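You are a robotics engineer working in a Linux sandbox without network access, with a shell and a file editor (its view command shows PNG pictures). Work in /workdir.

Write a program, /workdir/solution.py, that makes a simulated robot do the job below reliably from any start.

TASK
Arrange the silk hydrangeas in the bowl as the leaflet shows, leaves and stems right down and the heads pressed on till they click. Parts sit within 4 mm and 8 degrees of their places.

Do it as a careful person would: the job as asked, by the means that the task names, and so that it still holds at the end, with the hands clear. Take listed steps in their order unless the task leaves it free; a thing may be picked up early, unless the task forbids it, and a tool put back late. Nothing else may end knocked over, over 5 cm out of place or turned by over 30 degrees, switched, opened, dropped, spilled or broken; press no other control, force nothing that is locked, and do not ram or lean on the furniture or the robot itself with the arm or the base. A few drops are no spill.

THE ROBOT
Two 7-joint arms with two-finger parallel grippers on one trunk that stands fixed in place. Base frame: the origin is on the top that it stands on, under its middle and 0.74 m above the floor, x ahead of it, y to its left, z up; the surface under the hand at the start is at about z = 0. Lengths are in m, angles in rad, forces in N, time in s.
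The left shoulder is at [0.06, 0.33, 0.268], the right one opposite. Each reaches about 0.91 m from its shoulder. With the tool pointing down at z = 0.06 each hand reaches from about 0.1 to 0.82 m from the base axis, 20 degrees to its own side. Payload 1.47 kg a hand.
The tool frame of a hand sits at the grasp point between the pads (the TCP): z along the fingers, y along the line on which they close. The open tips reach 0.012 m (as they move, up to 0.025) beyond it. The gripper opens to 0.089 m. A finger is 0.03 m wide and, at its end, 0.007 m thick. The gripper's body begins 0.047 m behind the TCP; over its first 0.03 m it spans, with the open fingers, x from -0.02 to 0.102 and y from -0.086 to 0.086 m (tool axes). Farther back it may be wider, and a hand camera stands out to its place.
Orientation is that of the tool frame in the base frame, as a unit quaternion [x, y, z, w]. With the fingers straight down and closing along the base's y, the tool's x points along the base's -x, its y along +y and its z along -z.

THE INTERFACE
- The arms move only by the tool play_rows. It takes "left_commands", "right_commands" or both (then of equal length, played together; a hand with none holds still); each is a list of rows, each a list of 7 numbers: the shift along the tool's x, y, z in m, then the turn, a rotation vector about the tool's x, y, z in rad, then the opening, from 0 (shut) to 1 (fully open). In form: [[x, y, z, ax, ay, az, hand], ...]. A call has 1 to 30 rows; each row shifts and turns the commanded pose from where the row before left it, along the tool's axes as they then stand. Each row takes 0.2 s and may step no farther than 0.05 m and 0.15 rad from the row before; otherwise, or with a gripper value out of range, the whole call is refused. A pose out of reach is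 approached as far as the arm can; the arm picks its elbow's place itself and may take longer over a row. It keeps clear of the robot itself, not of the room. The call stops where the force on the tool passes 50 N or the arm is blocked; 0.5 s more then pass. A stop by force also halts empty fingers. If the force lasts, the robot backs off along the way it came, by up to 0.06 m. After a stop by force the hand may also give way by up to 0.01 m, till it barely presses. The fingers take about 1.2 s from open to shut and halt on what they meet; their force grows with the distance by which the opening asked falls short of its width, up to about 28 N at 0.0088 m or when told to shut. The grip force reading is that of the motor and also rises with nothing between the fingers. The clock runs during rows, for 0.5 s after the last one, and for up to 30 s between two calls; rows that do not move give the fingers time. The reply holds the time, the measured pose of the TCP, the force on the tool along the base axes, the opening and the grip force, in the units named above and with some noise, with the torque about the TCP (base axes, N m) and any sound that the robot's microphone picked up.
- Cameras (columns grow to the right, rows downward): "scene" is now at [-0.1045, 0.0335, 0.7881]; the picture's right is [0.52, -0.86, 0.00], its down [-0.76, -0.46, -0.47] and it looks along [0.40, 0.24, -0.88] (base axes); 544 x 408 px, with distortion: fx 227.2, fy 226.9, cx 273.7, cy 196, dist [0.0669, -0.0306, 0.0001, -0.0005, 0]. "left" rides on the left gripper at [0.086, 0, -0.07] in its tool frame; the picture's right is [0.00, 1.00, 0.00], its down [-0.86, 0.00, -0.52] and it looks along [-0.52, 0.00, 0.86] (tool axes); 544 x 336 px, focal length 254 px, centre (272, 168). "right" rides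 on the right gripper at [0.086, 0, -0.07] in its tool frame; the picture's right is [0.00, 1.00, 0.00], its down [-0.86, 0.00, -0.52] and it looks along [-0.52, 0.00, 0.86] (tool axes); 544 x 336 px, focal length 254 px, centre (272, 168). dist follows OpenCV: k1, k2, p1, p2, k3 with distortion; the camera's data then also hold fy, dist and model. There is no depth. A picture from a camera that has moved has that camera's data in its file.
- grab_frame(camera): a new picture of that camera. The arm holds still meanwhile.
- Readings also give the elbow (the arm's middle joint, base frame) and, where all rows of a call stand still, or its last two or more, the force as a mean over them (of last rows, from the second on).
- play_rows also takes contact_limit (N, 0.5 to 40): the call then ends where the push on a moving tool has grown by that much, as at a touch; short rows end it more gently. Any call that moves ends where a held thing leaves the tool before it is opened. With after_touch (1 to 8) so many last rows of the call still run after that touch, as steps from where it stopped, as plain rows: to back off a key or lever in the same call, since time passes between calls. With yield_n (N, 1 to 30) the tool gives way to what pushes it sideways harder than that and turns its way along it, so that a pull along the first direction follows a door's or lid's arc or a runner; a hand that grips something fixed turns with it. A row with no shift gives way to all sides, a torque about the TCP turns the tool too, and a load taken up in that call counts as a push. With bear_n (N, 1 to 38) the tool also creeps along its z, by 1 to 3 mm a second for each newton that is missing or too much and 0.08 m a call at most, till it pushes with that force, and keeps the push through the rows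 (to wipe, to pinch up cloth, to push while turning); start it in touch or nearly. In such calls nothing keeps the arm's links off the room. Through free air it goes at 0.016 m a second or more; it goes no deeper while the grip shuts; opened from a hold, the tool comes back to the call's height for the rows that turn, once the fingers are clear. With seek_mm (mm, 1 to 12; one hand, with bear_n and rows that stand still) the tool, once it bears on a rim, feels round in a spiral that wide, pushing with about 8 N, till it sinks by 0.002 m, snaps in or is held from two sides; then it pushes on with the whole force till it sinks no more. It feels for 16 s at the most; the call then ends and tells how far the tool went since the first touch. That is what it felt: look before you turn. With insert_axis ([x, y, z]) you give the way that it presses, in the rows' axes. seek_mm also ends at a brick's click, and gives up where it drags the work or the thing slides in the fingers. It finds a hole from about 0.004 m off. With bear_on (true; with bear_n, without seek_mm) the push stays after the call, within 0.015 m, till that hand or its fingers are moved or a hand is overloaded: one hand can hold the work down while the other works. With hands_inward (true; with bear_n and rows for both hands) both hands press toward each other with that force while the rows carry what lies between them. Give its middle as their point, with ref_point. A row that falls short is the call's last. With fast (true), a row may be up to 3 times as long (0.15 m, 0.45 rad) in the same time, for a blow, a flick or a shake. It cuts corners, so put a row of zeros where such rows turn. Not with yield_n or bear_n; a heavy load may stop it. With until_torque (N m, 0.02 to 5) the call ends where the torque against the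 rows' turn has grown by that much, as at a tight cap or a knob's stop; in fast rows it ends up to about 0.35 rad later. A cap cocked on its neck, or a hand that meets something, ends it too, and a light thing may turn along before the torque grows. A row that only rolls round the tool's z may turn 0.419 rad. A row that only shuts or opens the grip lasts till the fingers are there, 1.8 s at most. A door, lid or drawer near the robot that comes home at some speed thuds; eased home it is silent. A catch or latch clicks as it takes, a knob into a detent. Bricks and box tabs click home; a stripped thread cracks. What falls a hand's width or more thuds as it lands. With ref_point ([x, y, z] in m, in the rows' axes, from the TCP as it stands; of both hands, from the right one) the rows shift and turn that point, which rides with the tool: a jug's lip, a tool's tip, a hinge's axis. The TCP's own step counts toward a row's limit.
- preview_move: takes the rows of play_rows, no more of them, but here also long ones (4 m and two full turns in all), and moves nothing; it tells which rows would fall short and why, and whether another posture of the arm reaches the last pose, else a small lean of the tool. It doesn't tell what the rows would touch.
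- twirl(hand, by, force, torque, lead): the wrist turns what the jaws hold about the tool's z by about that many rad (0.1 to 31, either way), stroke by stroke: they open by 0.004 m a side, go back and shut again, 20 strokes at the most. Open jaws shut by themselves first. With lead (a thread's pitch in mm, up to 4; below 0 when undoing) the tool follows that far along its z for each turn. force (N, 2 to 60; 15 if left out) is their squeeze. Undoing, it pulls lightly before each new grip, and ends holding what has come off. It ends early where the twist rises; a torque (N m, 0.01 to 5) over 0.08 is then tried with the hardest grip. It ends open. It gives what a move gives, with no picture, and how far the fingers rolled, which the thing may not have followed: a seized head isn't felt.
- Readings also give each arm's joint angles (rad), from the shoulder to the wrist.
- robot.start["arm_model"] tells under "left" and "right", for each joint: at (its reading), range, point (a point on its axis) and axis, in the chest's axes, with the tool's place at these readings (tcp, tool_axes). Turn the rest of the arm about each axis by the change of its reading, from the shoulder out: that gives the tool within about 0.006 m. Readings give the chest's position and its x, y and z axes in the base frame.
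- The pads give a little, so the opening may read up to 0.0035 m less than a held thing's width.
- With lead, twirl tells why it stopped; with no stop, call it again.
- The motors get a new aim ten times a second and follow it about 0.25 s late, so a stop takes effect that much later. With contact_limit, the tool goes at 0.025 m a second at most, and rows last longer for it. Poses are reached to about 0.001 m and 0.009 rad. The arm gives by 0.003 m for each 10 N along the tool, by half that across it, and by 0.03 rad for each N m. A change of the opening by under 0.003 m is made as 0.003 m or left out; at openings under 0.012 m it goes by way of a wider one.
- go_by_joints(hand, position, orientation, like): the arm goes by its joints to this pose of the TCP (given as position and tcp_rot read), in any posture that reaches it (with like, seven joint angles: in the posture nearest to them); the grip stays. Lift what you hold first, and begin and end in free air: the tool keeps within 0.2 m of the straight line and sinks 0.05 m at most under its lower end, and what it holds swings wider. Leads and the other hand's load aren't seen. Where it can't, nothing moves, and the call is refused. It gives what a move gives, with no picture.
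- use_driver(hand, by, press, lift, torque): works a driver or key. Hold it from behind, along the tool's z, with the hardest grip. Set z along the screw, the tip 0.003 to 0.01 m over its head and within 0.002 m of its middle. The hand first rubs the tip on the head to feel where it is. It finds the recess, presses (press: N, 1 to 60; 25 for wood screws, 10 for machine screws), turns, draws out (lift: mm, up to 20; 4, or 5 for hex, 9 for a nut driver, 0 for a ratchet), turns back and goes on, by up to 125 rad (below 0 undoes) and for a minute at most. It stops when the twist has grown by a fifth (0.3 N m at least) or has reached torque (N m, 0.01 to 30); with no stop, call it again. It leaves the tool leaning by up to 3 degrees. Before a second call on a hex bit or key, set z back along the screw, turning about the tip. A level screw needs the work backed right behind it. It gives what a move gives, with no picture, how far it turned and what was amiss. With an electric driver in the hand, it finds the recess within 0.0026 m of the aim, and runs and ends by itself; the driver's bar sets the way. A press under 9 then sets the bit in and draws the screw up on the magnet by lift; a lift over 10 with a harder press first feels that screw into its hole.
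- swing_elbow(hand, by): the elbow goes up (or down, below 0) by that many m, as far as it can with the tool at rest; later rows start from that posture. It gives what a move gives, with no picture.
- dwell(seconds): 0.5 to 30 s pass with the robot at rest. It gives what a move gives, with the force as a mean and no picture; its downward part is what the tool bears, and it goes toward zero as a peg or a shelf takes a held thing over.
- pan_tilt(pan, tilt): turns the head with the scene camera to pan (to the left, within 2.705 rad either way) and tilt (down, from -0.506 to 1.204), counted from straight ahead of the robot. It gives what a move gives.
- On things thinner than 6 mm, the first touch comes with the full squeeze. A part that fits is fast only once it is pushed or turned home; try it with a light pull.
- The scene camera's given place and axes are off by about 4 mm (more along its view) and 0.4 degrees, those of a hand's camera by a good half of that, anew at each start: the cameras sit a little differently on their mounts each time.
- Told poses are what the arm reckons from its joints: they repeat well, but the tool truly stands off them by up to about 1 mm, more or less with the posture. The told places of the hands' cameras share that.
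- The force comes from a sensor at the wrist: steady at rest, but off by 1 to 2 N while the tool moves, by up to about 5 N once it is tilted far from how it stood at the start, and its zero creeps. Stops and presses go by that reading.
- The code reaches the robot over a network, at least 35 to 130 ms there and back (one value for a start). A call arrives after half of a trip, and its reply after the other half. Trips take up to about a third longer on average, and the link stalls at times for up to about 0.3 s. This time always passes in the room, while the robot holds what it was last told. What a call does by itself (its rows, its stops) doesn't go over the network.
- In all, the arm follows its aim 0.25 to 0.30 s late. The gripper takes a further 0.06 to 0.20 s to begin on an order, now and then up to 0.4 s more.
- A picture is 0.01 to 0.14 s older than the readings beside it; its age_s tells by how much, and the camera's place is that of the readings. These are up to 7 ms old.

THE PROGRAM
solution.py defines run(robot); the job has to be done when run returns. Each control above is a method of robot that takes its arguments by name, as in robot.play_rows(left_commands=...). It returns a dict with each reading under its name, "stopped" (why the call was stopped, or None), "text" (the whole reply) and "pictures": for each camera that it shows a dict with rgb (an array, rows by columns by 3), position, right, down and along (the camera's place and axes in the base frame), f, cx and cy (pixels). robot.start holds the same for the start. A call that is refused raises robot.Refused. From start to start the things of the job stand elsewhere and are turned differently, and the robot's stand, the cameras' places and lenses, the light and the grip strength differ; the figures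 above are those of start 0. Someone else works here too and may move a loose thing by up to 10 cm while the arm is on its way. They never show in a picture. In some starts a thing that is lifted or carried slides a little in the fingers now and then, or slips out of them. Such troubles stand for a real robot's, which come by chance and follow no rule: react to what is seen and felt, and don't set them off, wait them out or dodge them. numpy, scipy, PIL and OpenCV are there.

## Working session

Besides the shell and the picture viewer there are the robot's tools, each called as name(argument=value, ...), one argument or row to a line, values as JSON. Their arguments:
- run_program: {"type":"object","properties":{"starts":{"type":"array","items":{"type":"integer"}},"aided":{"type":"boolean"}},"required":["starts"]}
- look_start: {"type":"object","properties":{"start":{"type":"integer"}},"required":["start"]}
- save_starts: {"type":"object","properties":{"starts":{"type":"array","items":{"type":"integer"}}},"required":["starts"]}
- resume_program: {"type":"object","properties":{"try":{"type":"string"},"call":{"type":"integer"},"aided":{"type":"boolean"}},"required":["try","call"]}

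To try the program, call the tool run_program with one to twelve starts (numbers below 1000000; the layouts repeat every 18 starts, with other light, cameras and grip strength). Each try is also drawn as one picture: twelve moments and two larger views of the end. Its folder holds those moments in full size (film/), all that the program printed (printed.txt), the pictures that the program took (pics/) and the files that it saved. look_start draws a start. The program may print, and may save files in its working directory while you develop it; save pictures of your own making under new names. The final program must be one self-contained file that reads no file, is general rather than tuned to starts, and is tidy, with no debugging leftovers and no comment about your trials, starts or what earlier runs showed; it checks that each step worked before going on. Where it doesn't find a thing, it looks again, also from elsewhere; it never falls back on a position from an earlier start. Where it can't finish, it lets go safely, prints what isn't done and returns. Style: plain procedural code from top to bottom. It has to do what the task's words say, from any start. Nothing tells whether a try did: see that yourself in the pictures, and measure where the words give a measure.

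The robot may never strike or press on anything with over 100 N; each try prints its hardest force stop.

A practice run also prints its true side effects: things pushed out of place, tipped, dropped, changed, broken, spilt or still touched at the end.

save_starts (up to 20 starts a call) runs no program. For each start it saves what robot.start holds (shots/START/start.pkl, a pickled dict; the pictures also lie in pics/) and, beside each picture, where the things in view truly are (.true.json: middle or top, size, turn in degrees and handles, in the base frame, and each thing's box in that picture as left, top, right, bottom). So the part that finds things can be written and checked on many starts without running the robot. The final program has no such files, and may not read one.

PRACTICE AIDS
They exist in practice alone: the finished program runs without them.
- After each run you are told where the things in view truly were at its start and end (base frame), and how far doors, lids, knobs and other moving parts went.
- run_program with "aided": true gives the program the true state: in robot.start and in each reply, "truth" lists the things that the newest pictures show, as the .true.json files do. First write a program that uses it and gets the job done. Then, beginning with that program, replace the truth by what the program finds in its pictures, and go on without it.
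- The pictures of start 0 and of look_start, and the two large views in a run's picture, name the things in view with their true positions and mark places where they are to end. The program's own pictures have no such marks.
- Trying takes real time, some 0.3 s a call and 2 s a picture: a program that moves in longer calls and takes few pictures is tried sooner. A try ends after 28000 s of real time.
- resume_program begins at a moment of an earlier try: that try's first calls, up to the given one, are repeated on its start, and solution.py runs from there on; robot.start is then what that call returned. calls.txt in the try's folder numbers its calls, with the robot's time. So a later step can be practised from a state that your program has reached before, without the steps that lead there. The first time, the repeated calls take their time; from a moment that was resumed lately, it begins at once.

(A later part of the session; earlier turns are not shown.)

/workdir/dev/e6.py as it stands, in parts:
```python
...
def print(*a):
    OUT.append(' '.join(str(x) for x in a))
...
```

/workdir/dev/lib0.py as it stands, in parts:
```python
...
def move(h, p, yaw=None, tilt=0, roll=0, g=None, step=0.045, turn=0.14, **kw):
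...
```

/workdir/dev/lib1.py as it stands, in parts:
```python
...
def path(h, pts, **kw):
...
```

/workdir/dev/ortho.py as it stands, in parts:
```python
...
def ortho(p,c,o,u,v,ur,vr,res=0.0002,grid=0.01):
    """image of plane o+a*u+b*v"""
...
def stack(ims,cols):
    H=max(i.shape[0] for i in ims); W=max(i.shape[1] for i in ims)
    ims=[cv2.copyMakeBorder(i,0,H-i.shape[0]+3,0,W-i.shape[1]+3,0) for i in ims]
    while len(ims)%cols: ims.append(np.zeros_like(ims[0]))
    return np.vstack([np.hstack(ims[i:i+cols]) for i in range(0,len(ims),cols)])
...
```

View /workdir/dev/v.png

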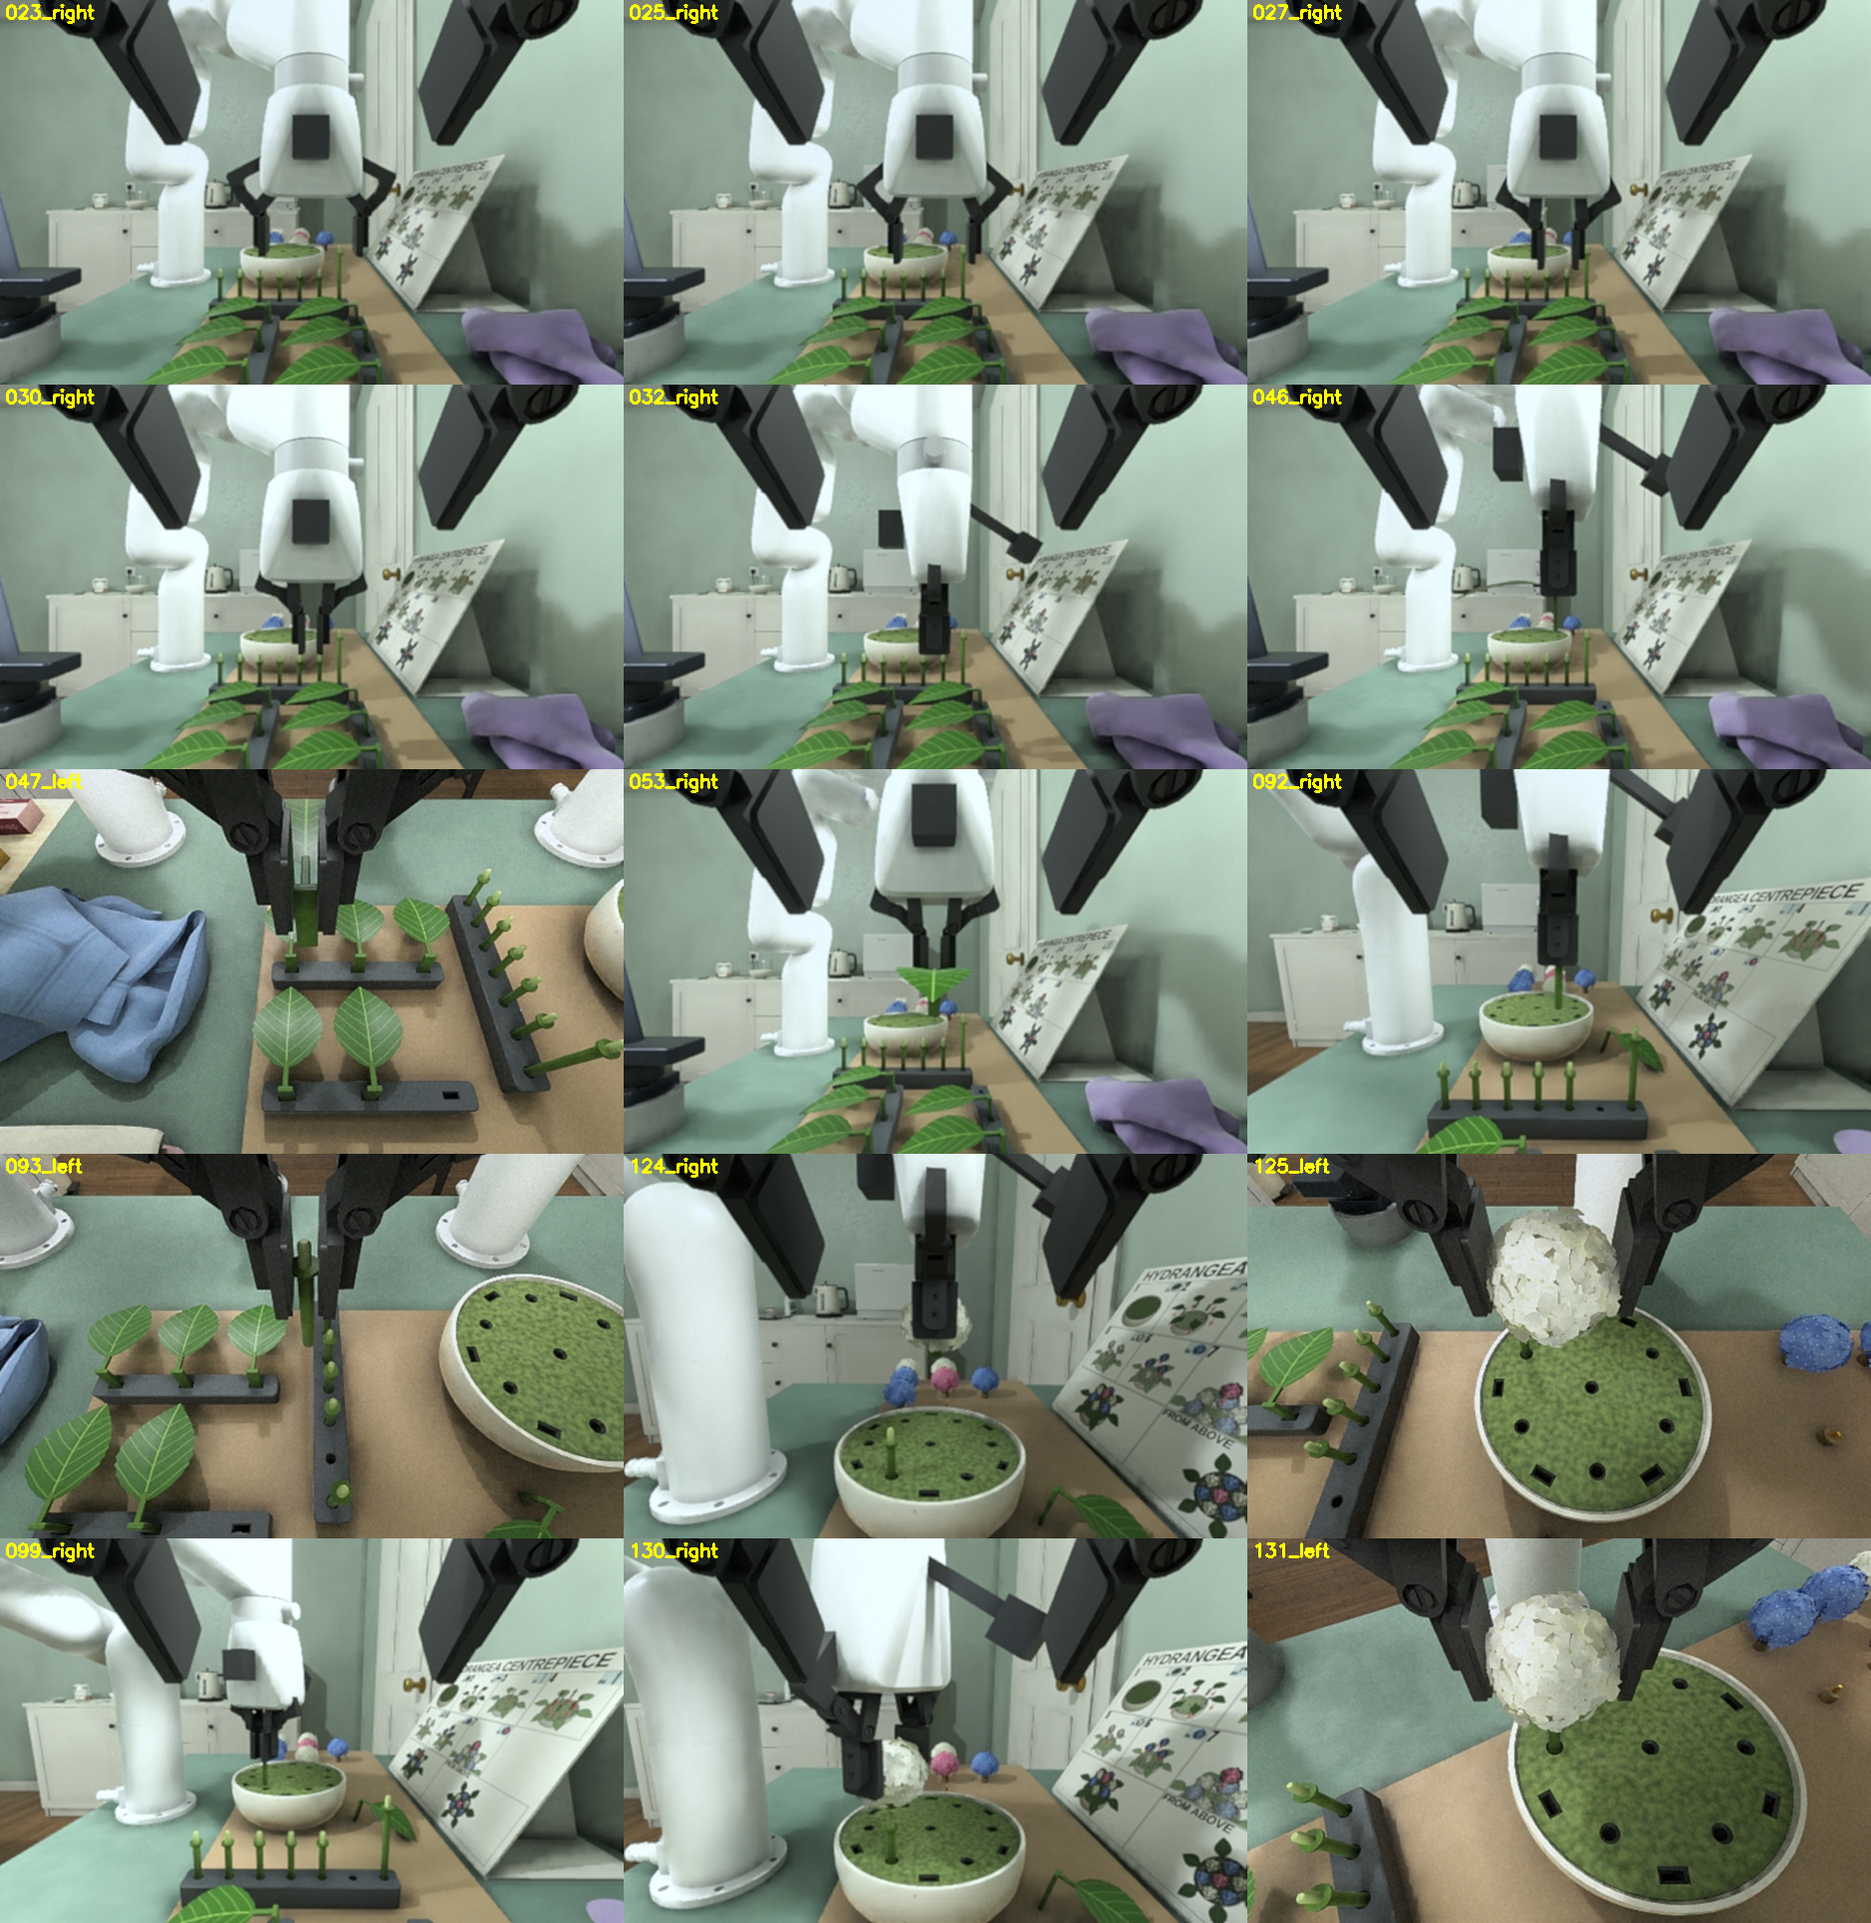

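```bash
cd /workdir; cat > dev/t5.py <<'EOF'
import sys; sys.path.insert(0,'dev')
from ortho import *
L=pickle.load(open('runs/008_start1/log.pkl','rb'))
V=[l for l in L if l['tag']=='grip']; c=np.zeros(6)
ims=[]
for l in (V[0],V[2],V[3],V[4]):
    p=np.array(l['read']['left_position']); print(p,l['read']['left_opening'])
    ims.append(ortho(l['pic'],c,p,(1,0,0),(0,0,1),(-0.11,0.12),(-0.04,0.22),res=0.00048,grid=0.02))
cv2.imwrite('dev/v.png',stack(ims,4))
EOF
python3 dev/t5.py
```

```text
[ 0.3602 -0.0397  0.1498] 0.0888
[ 0.3602 -0.0397  0.1497] 0.0268
[ 0.3602 -0.0397  0.1497] 0.0108
[ 0.3601 -0.0398  0.1497] 0.0108
```

View /workdir/dev/v.png

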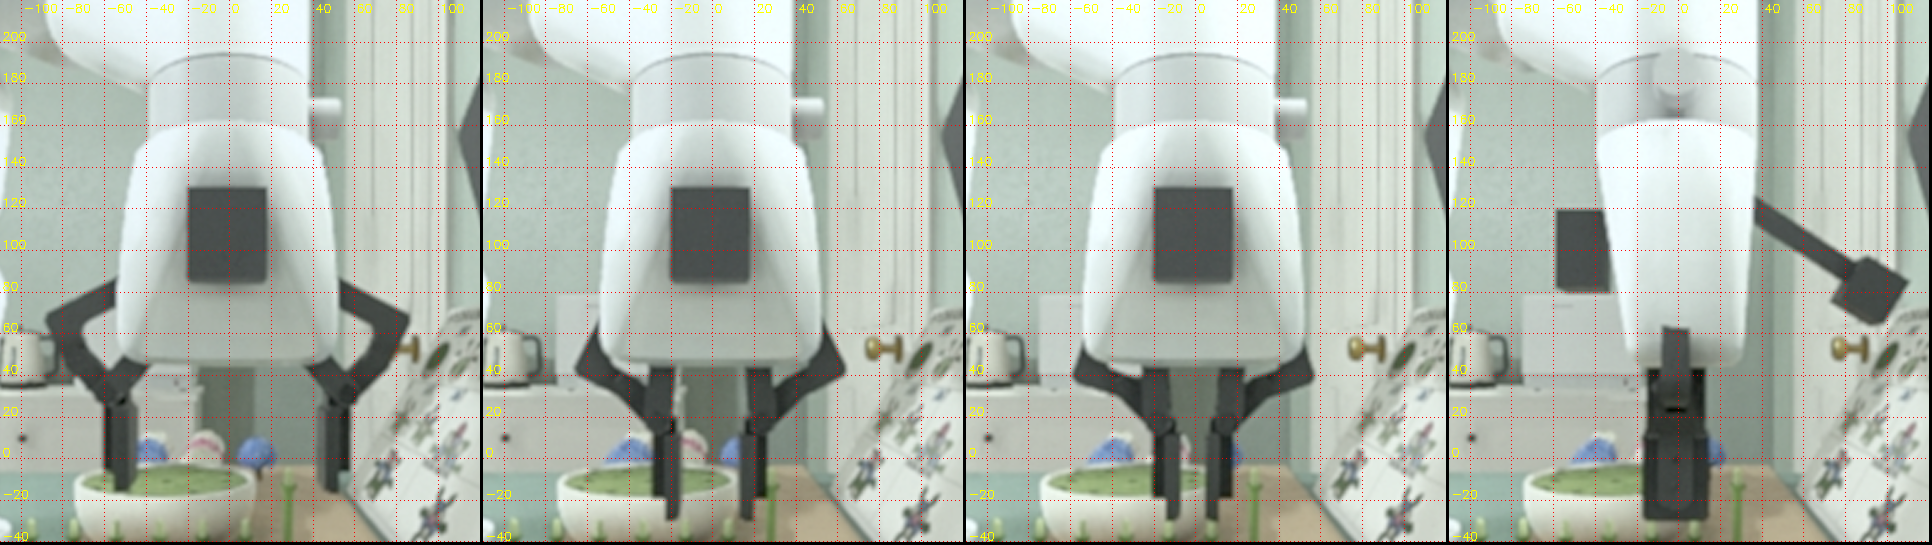

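```bash
cd /workdir
cat > dev/t5.py <<'EOF'
import sys; sys.path.insert(0,'dev')
from ortho import *
ims=[]; c=np.zeros(6)
for s in (1,3):
    L=pickle.load(open(f'runs/008_start{s}/log.pkl','rb'))
    g=lambda t,cam:[l for l in L if l['tag']==t and l['cam']==cam]
    l=g('stem held','right')[0]
    ims.append(ortho(l['pic'],c,(0.402,0.098,0.122),(1,0,0),(0,0,1),(-0.02,0.02),(-0.085,0.008),res=0.00016,grid=0.005))
    l=g('stem held','left')[0]; p=np.array(l['read']['left_position'])
    ims.append(ortho(l['pic'],c,p,(0,1,0),(0,0,1),(-0.02,0.02),(-0.08,0.013),res=0.00016,grid=0.005))
    l=g('head held','right')[0]; p=np.array(l['read']['left_position'])
    ims.append(ortho(l['pic'],c,p,(1,0,0),(0,0,1),(-0.035,0.035),(-0.07,0.023),res=0.00016,grid=0.005))
    l=g('leaf held','left')[0]; p=np.array(l['read']['left_position'])+(0.003,0,0)
    ims.append(ortho(l['pic'],c,p,(0,1,0),(0,0,1),(-0.02,0.02),(-0.08,0.013),res=0.00016,grid=0.005))
    l=g('leaf held','right')[0]; p=np.array(l['read']['left_position'])
    ims.append(ortho(l['pic'],c,p,(1,0,0),(0,0,1),(-0.1,0.015),(-0.08,0.013),res=0.00016,grid=0.005))
cv2.imwrite('dev/v.png',np.vstack([np.hstack([i[:580] for i in ims[k:k+5]]) for k in (0,5)]))
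EOF
python3 dev/t5.py; grep -h -o "stopped in row.*" runs/008_start1/calls.txt | head -2
```

```text
(no output)
```

View /workdir/dev/v.png

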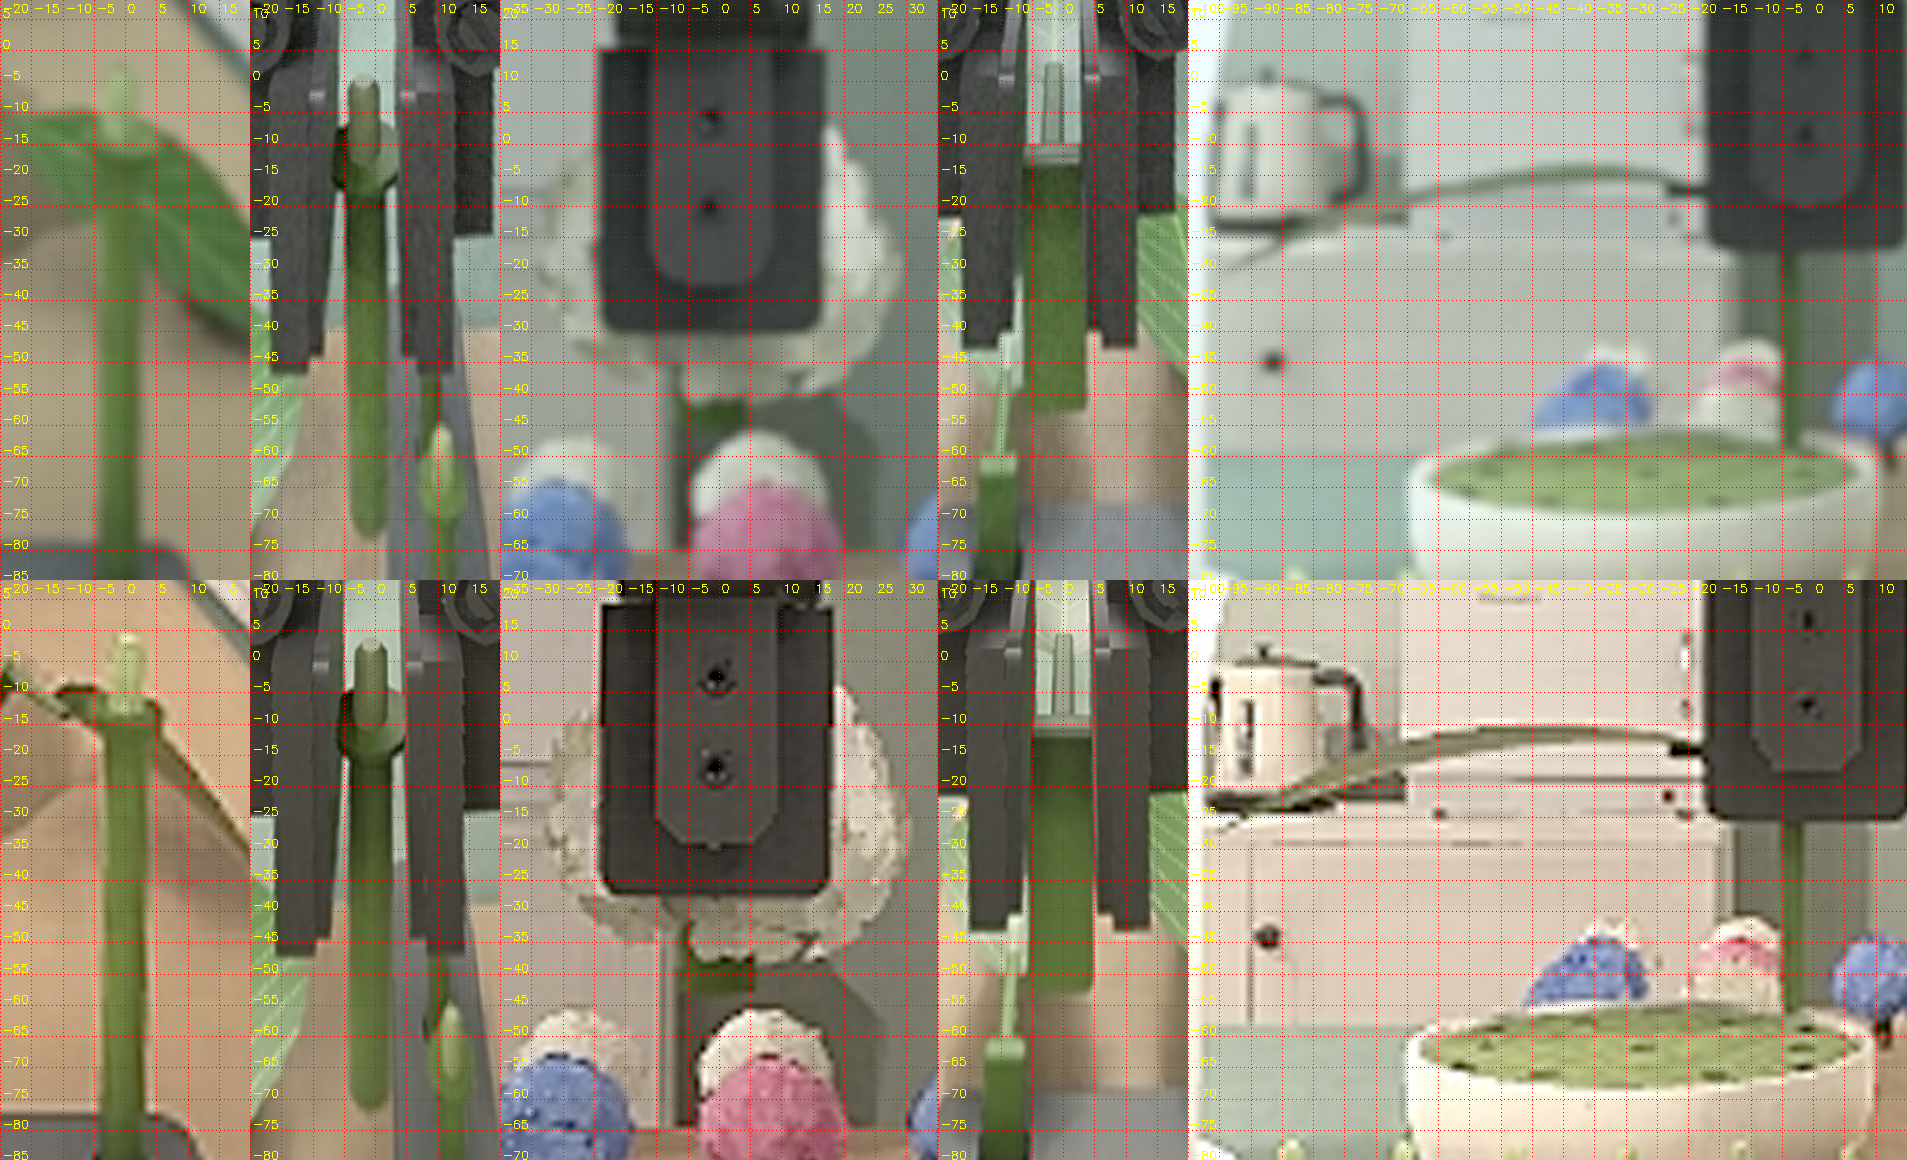

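```bash
mkdir -p /workdir/src; cd /workdir; cat > src/a_geometry.py <<'EOF'
from types import SimpleNamespace as Record

import cv2
import numpy as np
from scipy.optimize import least_squares
from scipy.spatial import cKDTree
from scipy.spatial.transform import Rotation

MM = 0.001
cv2.setNumThreads(1)


# ---------------------------------------------------------------- poses (4 x 4 matrices)

def frame(position=(0, 0, 0), rotation=np.eye(3)):
    pose = np.eye(4)
    pose[:3, :3], pose[:3, 3] = rotation, position
    return pose


def shift(x=0.0, y=0.0, z=0.0):
    return frame((x, y, z))


def turn(axis, degrees):
    return frame(rotation=Rotation.from_euler(axis, degrees, degrees=True).as_matrix())


def twist(step):
    return frame(step[:3], Rotation.from_rotvec(step[3:]).as_matrix())


def untwist(pose):
    return np.r_[pose[:3, 3], Rotation.from_matrix(pose[:3, :3]).as_rotvec()]


def inverse(pose):
    return frame(-pose[:3, :3].T @ pose[:3, 3], pose[:3, :3].T)


def apply(pose, points):
    return np.asarray(points) @ pose[:3, :3].T + pose[:3, 3]


def unit(vectors):
    return vectors / (np.linalg.norm(vectors, axis=-1, keepdims=True) + 1e-12)


def angle_between(a, b):
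    return np.degrees(np.arccos(np.clip(unit(np.asarray(a, float)) @ unit(np.asarray(b, float)), -1, 1)))


def gap(a, b):
    """Distance (m) and angle (degrees) between two poses."""
    step = untwist(inverse(a) @ b)
    return np.linalg.norm(step[:3]), np.degrees(np.linalg.norm(step[3:]))


def heading(vector):
    return np.degrees(np.arctan2(vector[1], vector[0]))


def circle(count, radius=1.0):
    angles = np.arange(count) * 2 * np.pi / count
    return radius * np.c_[np.cos(angles), np.sin(angles)]


DOWN = turn('y', 180)
EOF
cat > src/b_shapes.py <<'EOF'


# ---------------------------------------------------------------- shapes of the parts
# A part's frame has its origin at the end that goes in first and z up along its stalk;
# a leaf's blade points along x. The bowl's origin is the middle of the foam's top.

def skin(rings):
    """Edge samples of a surface lofted through rings of points: each a point and the normals either side."""
    ahead = np.roll(rings, -1, axis=1)
    normals = unit(np.cross(ahead[1:] - rings[:-1], rings[1:] - ahead[:-1]))
    lengthwise = np.stack([(rings[1:] + rings[:-1]) / 2, normals, np.roll(normals, 1, axis=1)], 2)
    crosswise = np.stack([(rings + ahead)[1:-1] / 2, normals[1:], normals[:-1]], 2)
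    return np.concatenate([lengthwise.reshape(-1, 3, 3), crosswise.reshape(-1, 3, 3)])


def lathe(profile, section):
    """Skin of a solid whose section is scaled along a profile of (scale, height in mm) pairs."""
    profile = np.array(profile, float)
    steps = [np.linspace(a, b, int(abs(b[1] - a[1]) / 3) + 1, endpoint=False) for a, b in zip(profile, profile[1:])]
    return skin(np.array([np.c_[scale * section, np.full(len(section), z)]
                          for scale, z in np.vstack(steps + [profile[-1]])]) * MM)


def rectangle(half_x, half_y):
    side = np.array([(1, -1), (1, -0.5), (1, 0), (1, 0.5), (1, 1), (0, 1)])
    return np.vstack([side, -side]) * (half_x, half_y)


def moved(pose, edges):
    return np.concatenate([apply(pose, edges[:, :1]), edges[:, 1:] @ pose[:3, :3].T], 1)


def blade_points(along, across):
    """Points of the blade; along runs 0..1 from base to tip, across -1..1 from edge to edge."""
    half_width = LEAF[2] * np.sin(np.pi * along ** LEAF[3]) ** LEAF[4]
    height = LEAF[5] + LEAF[6] * along + LEAF[7] * along ** 2 + LEAF[8] * abs(across) * half_width
    return np.stack(np.broadcast_arrays(LEAF[0] + LEAF[1] * along, across * half_width, height), -1) * MM


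def leaf_shape():
    rings = blade_points(np.linspace(0, 0.999, 27)[:, None], np.array([-1.0, 0, 1, 0]))
    rings[:, 1, 2] -= 0.2 * MM
    rings[:, 3, 2] += 0.2 * MM
    peg = lathe([(0, 0), (1, 0), (1, LEAF[9]), (0, LEAF[9])], rectangle(LEAF[10], LEAF[11]))
    stalk = moved(shift(z=(LEAF[9] - LEAF[12]) * MM) @ turn('y', 90), lathe([(1, 3), (1, 14)], rectangle(1.5, 1.5)))
    blade = blade_points(np.linspace(0.1, 0.9, 7)[:, None], np.array([-0.8, 0, 0.8])).reshape(-1, 3)
    core = np.array([(0, 0, z) for z in range(4, 44, 4)] + [(6, 0, 42), (12, 0, 42)]) * MM
    return Record(kind='leaf', colour='green', edges=np.vstack([skin(rings), peg, stalk]), core=np.vstack([blade, core]))


def stem_shape(length):
    profile = [(0, 0), (2.5, 0), (3.4, 2), (3.4, length - 15), (6, length - 15), (6, length - 12),
               (2.6, length - 12), (2.6, length - 1), (0, length)]
    core = np.array([(0, 0, z) for z in range(3, length, 4)]) * MM
    return Record(kind='stem', colour='green', edges=lathe(profile, circle(10)), core=core, length=length * MM)


def bowl_edges():
    def outline(section):
        return lathe([(0, -0.05), (1, 0), (0, 0.05)], section)

    holes = [moved(pose, outline(circle(10, HOLE[0]))) for pose in STEM_HOLES]
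    holes += [moved(pose, outline(rectangle(HOLE[1], HOLE[2]))) for pose in LEAF_SLOTS]
    return np.vstack([outline(circle(72, FOAM_RADIUS / MM)), np.vstack(holes) * np.array([1, -1, -1])[:, None]])


LEAF = np.array([15, 77, 27, 0.72, 0.85, 43.5, 16, -26, 0.05, 45, 2, 5.5, 1.5])
HOLE = np.array([5, 3.8, 7.3])
FOAM_RADIUS = 82 * MM
LEAF_SLOTS = [turn('z', angle) @ shift(x=71.7 * MM) for angle in range(30, 360, 60)]
STEM_HOLES = [np.eye(4)] + [turn('z', angle) @ shift(x=60 * MM) for angle in range(0, 360, 60)]
EOF
cat > src/c_vision.py <<'EOF'


# ---------------------------------------------------------------- vision

FOAM_CHROMA = np.array([-0.11, -0.52])


def make_view(picture, lens):
    """A picture with its camera's pose; lens holds that camera's colour cast and mounting error."""
    told = frame(picture['position'], np.array([picture['right'], picture['down'], picture['along']]).T)
    return Record(rgb=picture['rgb'], told=told, lens=lens, f=picture['f'],
                  centre=np.array([picture['cx'], picture['cy']]), hidden=None)


def camera(view):
    return view.told @ view.lens.error


def project(view, points):
    local = apply(inverse(camera(view)), points)
    return view.f * local[..., :2] / np.maximum(local[..., 2:], 0.005) + view.centre


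def sample(image, pixels):
    """The image's values at these pixel positions; nan outside it."""
    grid = pixels.astype(np.float32).reshape(-1, pixels.shape[-2], 2)
    values = cv2.remap(image, grid, None, cv2.INTER_LINEAR, borderValue=(np.nan,) * 4)
    return values.reshape(pixels.shape[:-1] + image.shape[2:])


def chroma(view):
    """Log ratios red/green and blue/green, and the brightness."""
    red, green, blue = cv2.split(cv2.GaussianBlur(view.rgb.astype(np.float32), (0, 0), 0.6) + 4)
    cast = view.lens.cast.astype(np.float32)
    return np.log(red / green) - cast[0], np.log(blue / green) - cast[1], green


def colour_map(view, colour):
    """How much each pixel has that colour: about 1 on the part and 0 beside it."""
    red, blue, brightness = chroma(view)
    if colour == 'green':
        return np.clip(-1.5 * red - 0.85 * blue, -0.1, 1.3)
    if colour == 'blue':
        return np.clip((blue - red) / 0.55, 0, 1)
    if colour == 'pink':
        return np.clip((red + 0.7 * blue) / 0.65, 0, 1)
    return np.clip(1.5 - np.hypot(red - 0.02, 0.6 * (blue + 0.1)) / 0.1, 0, 1) * np.clip(brightness / 50 - 1, 0, 1)


def find_edges(view, likeness, edges, pose, reach):
    """Match a shape's outline to steps of colour up to reach pixels away.

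    Returns the outline's points, their outward directions and places in the picture, and which had a match."""
    local = moved(inverse(camera(view)) @ pose, edges)
    facing = np.einsum('nkj,nj->nk', local[:, 1:], local[:, 0])
    outline = (facing[:, 0] * facing[:, 1] < 0) & (local[:, 0, 2] > 0.03)
    points, local, facing = edges[outline, 0], local[outline], abs(facing[outline])
    outward = unit((local[:, 1] * facing[:, 1:] + local[:, 2] * facing[:, :1])[:, :2])
    pixels = project(view, apply(pose, points))
    if not len(points):
        return points, outward, pixels, np.zeros(0, bool)
    offsets = np.arange(-2 * reach - 6, 2 * reach + 7) / 2
    lines = pixels[:, None] + offsets[:, None] * outward[:, None]
    windows = np.lib.stride_tricks.sliding_window_view(sample(likeness, lines), 13, axis=1)
    inside, outside = windows[..., 2:5].mean(-1), windows[..., 8:11].mean(-1)
    strength = np.nan_to_num((inside - outside) * (inside > 0.35))
    best = np.argmax(strength * (1 - 0.4 * abs(offsets[6:-6]) / reach), 1)
    rows = np.arange(len(points))
    colours = np.nan_to_num(sample(view.rgb.astype(np.float32), lines))[rows[:, None], best[:, None] + np.arange(1, 12)]
    inner, outer = colours[:, :2].mean(1), colours[:, -2:].mean(1)
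    contrast = inner - outer
    share = np.einsum('nkc,nc->nk', colours[:, 2:-2] - outer[:, None], contrast) / ((contrast ** 2).sum(1)[:, None] + 1)
    offset = offsets[best + 6] + (np.clip(share, 0, 1).sum(1) - 3.5) / 2
    found = (strength[rows, best] > 0.18) & (np.linalg.norm(contrast, axis=1) > 10)
    seen = np.isfinite(windows[:, 2 * reach, 6])
    return points[seen], outward[seen], (pixels + offset[:, None] * outward)[seen], found[seen]


def misses(view, pose, points, outward, pixels):
    return ((project(view, apply(pose, points)) - pixels) * outward).sum(1)


def fit(shape, pose, views, slack, reaches=(6, 4, 2, 2)):
    """Refine a pose until the shape's outline lies on the edges in the views.

    slack is how far the pose may plausibly be off, in its own axes (mm, degrees).
    Returns the pose and the share of the outline that has an edge under it."""
    maps = [colour_map(view, shape.colour) for view in views]
    firmness = np.diag(1 / np.r_[np.multiply(slack[:3], MM), np.radians(slack[3:])] ** 2)
    prior, support = pose, 0.0
    for reach in reaches:
        slopes, errors, outline = [], [], 0
        for view, likeness in zip(views, maps):
            points, outward, pixels, found = find_edges(view, likeness, shape.edges, pose, reach)
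            outline += len(points)
            points, outward, pixels = points[found], outward[found], pixels[found]
            to_camera = inverse(camera(view)) @ pose
            local = apply(to_camera, points)
            pull = np.c_[outward, -(outward * local[:, :2]).sum(1) / local[:, 2]] * view.f / local[:, 2:]
            pull = pull @ to_camera[:3, :3]
            slopes.append(np.c_[pull, np.cross(points, pull)])
            errors.append(misses(view, pose, points, outward, pixels))
        slopes, errors, step = np.vstack(slopes), np.concatenate(errors), np.zeros(6)
        for _ in range(5):
            weights = 0.5 / (1 + ((errors + slopes @ step) / (0.35 * reach)) ** 2) ** 2
            step = -np.linalg.solve(slopes.T * weights @ slopes + firmness,
                                    slopes.T @ (weights * errors) + firmness @ untwist(inverse(prior) @ pose))
        pose = pose @ twist(step)
        support = np.sum(abs(errors + slopes @ step) < 1.2) / max(outline, 1)
    return pose, support


def level_slice(view, image, corner, step, size):
    """The image laid on a level plane, as a grid indexed [x, y] that starts at corner."""
    local = inverse(camera(view))
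    lens = np.array([[view.f, 0, view.centre[0]], [0, view.f, view.centre[1]], [0, 0, 1]])
    warp = lens @ np.c_[local[:3, 1] * step, local[:3, 0] * step, apply(local, corner)]
    return cv2.warpPerspective(image, warp, size[::-1], flags=cv2.INTER_LINEAR | cv2.WARP_INVERSE_MAP, borderValue=np.nan)


def find_foam(views):
    """The most foam-like green disc on the table, and how well it matches."""
    step, corner = 4 * MM, np.array([0.0, -0.6, 0.0])
    disc = (np.hypot(*np.mgrid[-26:27, -26:27]) * step < FOAM_RADIUS).astype(np.float32)
    maps = [colour_map(view, 'green') for view in views]
    best = (0.0, None)
    for corner[2] in np.arange(0.04, 0.13, 0.004):
        slices = np.array([level_slice(view, image, corner, step, (200, 360)) for view, image in zip(views, maps)])
        mean = np.nansum(slices, 0) / np.maximum(np.isfinite(slices).sum(0), 1).astype(np.float32)
        _, match, _, (column, row) = cv2.minMaxLoc(cv2.matchTemplate(mean, disc, cv2.TM_CCOEFF_NORMED))
        if match > best[0]:
            best = (match, frame(corner + np.array([row + 26, column + 26, 0]) * step))
    return best[1], best[0]


def balance_colours(view, bowl):
    """Take the camera's colour cast from the foam."""
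    pixels = project(view, apply(bowl, np.c_[np.vstack([circle(60, r * MM) for r in (20, 30, 40)]), np.zeros(180)]))
    view.lens.cast = view.lens.cast + [np.nanmedian(sample(plane, pixels)) for plane in chroma(view)[:2]] - FOAM_CHROMA


def turn_to_holes(views, bowl):
    """Turn the bowl's pose, by 30 degrees at most, until its holes lie on the dark spots."""
    holes = np.array([pose[:3, 3] for pose in LEAF_SLOTS + STEM_HOLES[1:]])
    poses = [bowl @ turn('z', angle) for angle in range(-30, 30)]
    points = np.array([apply(pose, holes) for pose in poses])
    green = [sample(cv2.GaussianBlur(colour_map(view, 'green'), (0, 0), 2), project(view, points)) for view in views]
    return poses[np.argmin(np.nansum(green, (0, 2)))]


def calibrate(views, bowl):
    """Fit the bowl's pose and the mounting errors of the cameras together."""
    lenses = list({id(view.lens): view.lens for view in views}.values())
    maps = [colour_map(view, 'green') for view in views]
    usual = np.tile([2 * MM] * 3 + [0.005] * 3, len(lenses))

    def unpack(x):
        for lens, error in zip(lenses, x[4:].reshape(-1, 6)):
            lens.error = twist(error)
        return frame(x[:3]) @ turn('z', np.degrees(x[3]))

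    def residuals(x):
        pose = unpack(x)
        return np.concatenate([misses(view, pose, *match) for view, match in zip(views, matches)] + [x[4:] / usual])

    x = np.r_[bowl[:3, 3], np.radians(heading(bowl[:3, 0])), np.zeros(len(usual))]
    for reach in (10, 6, 3, 2):
        found = [find_edges(view, likeness, BOWL.edges, unpack(x), reach) for view, likeness in zip(views, maps)]
        matches = [[column[match[3]] for column in match[:3]] for match in found]
        x = least_squares(residuals, x, loss='cauchy', f_scale=reach / 3, x_scale=MM, max_nfev=12).x
    support = np.sum(abs(residuals(x)) < 1.2) / sum(len(match[0]) for match in found)
    return unpack(x), support


BOWL = Record(kind='bowl', colour='green', edges=bowl_edges())
EOF
cat > dev/base.py <<'EOF'
import pickle, sys, time, glob
for f in sorted(glob.glob('/workdir/src/[a-d]_*.py')): exec(compile(open(f).read(), f, 'exec'))
np.set_printoptions(precision=1, suppress=True, linewidth=170)
def stack(ims,cols):
    H=max(i.shape[0] for i in ims); W=max(i.shape[1] for i in ims)
    ims=[cv2.copyMakeBorder(i,0,H-i.shape[0]+3,0,W-i.shape[1]+3,0) for i in ims]
    while len(ims)%cols: ims.append(np.zeros_like(ims[0]))
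    return np.vstack([np.hstack(ims[i:i+cols]) for i in range(0,len(ims),cols)])
def draw(view, items, at, half=70, scale=3, reach=2, label=''):
    c=project(view,np.array(at)); M=np.array([[-scale,0,scale*(c[0]+half)],[0,-scale,scale*(c[1]+half)]],float)
    im=cv2.warpAffine(view.rgb[...,::-1].copy(),M,(int(2*half*scale),)*2,flags=cv2.INTER_CUBIC)
    for shape,pose in items:
        pts,out,pix,found=find_edges(view,colour_map(view,shape.colour),shape.edges,pose,reach)
        for a,b,f in zip(project(view,apply(pose,pts)),pix,found):
            a=M@np.r_[a,1]; b=M@np.r_[b,1]
            cv2.circle(im,tuple(np.round(a).astype(int)),1,(0,255,255) if f and np.hypot(*(a-b))<1.2*scale else (0,0,255),-1)
    cv2.putText(im,label,(2,14),0,0.5,(255,255,0))
    return im
def load(run, calib=True):
    L=pickle.load(open(f'/workdir/runs/{run}/log.pkl','rb'))
    lens={h:Record(error=np.eye(4),cast=np.zeros(2)) for h in ('left','right')}
    L=[l for l in L if l['cam']!='scene']
    for l in L: l['view']=make_view(l['pic'],lens[l['cam']])
    V=[l['view'] for l in L if l['tag']=='bowl']
    bowl,m=find_foam(V[:2])
    for v in (V[0],V[-1]): balance_colours(v,bowl)
    bowl,s=fit(BOWL,bowl,V,(10,10,10,.1,.1,.1),(10,6))
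    bowl=turn_to_holes(V,bowl)
    bowl,s=calibrate(V,bowl)
    return L,lens,bowl,(m,s)
EOF
cat > dev/t6.py <<'EOF'
exec(open('dev/base.py').read())
ims=[]
for run in ['007_start%d'%s for s in (22,23,24,25,26,27,28,29,30,31,33)]+['008_start1','008_start2','008_start3']:
    t=time.time(); L,lens,bowl,q=load(run)
    print(run,'%.1fs'%(time.time()-t),'%.2f %.2f'%q,bowl[:3,3]*1000,'%.2f'%heading(bowl[:3,0]),[np.r_[untwist(l.error)[:3]*1000,np.degrees(untwist(l.error)[3:])] for l in lens.values()],lens['left'].cast*100)
    V=[l['view'] for l in L if l['tag']=='bowl']
    if len(ims)<6: ims+=[draw(v,[(BOWL,bowl)],bowl[:3,3],140,2.2) for v in (V[len(ims)%3],V[4])]
cv2.imwrite('dev/v.png',stack(ims,3))
EOF
python3 dev/t6.py
```

```text
007_start22 0.2s 1.00 0.13 [440.6 527.9 105.3] -46.66 [array([-0.,  0., -0., -0., -0., -0.]), array([-0., -0., -0.,  0., -0.,  0.])] [12.6 34.8]
007_start23 0.1s 1.00 inf [636. 124.  40.] -30.00 [array([0., 0., 0., 0., 0., 0.]), array([0., 0., 0., 0., 0., 0.])] [nan nan]
007_start24 0.1s 1.00 inf [644. 192.  60.] -30.00 [array([0., 0., 0., 0., 0., 0.]), array([0., 0., 0., 0., 0., 0.])] [nan nan]
007_start25 0.2s 1.00 0.12 [426.6 509.6  77. ] 13.69 [array([-0., -0., -0., -0.,  0.,  0.]), array([ 0., -0., -0.,  0.,  0.,  0.])] [13.3 37.8]
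007_start26 0.2s 1.00 0.06 [380.7 511.6  77.1] 31.54 [array([-0.,  0.,  0.,  0., -0., -0.]), array([-0.,  0.,  0., -0.,  0., -0.])] [ 9.5 40.2]
007_start27 0.1s 1.00 inf [656. 148.  40.] -30.00 [array([0., 0., 0., 0., 0., 0.]), array([0., 0., 0., 0., 0., 0.])] [nan nan]
007_start28 0.1s 1.00 inf [676. -32.  40.] -30.00 [array([0., 0., 0., 0., 0., 0.]), array([0., 0., 0., 0., 0., 0.])] [nan nan]
007_start29 0.1s 1.00 inf [596.  56.  44.] -30.00 [array([0., 0., 0., 0., 0., 0.]), array([0., 0., 0., 0., 0., 0.])] [nan nan]
007_start30 0.1s 1.00 inf [636.  80.  44.] -30.00 [array([0., 0., 0., 0., 0., 0.]), array([0., 0., 0., 0., 0., 0.])] [nan nan]
007_start31 0.1s 1.00 inf [692. 216.  52.] -30.00 [array([0., 0., 0., 0., 0., 0.]), array([0., 0., 0., 0., 0., 0.])] [nan nan]
007_start33 0.2s 1.00 0.10 [427.5 593.   51.9] 33.97 [array([-0., -0., -0.,  0., -0., -0.]), array([ 0., -0.,  0.,  0., -0.,  0.])] [15.8 32.7]
008_start1 0.1s 1.00 0.14 [425.4 680.6  33.6] 7.42 [array([-0., -0.,  0., -0., -0., -0.]), array([0., 0., 0., 0., 0., 0.])] [ 3.1 44.4]
008_start2 0.2s 1.00 0.11 [534.7 676.2  11. ] 12.98 [array([-0.,  0., -0., -0.,  0.,  0.]), array([-0.,  0., -0., -0.,  0.,  0.])] [14.5 32.7]
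008_start3 0.1s 1.00 0.12 [518.7 589.1  76. ] -31.15 [array([ 0., -0., -0., -0.,  0.,  0.]), array([ 0.,  0.,  0., -0., -0.,  0.])] [16.  34.3]/workdir/src/c_vision.py:139: RuntimeWarning: All-NaN slice encountered
  view.lens.cast = view.lens.cast + [np.nanmedian(sample(plane, pixels)) for plane in chroma(view)[:2]] - FOAM_CHROMA
/workdir/src/c_vision.py:171: RuntimeWarning: divide by zero encountered in scalar divide
  support = np.sum(abs(residuals(x)) < 1.2) / sum(len(match[0]) for match in found)
```

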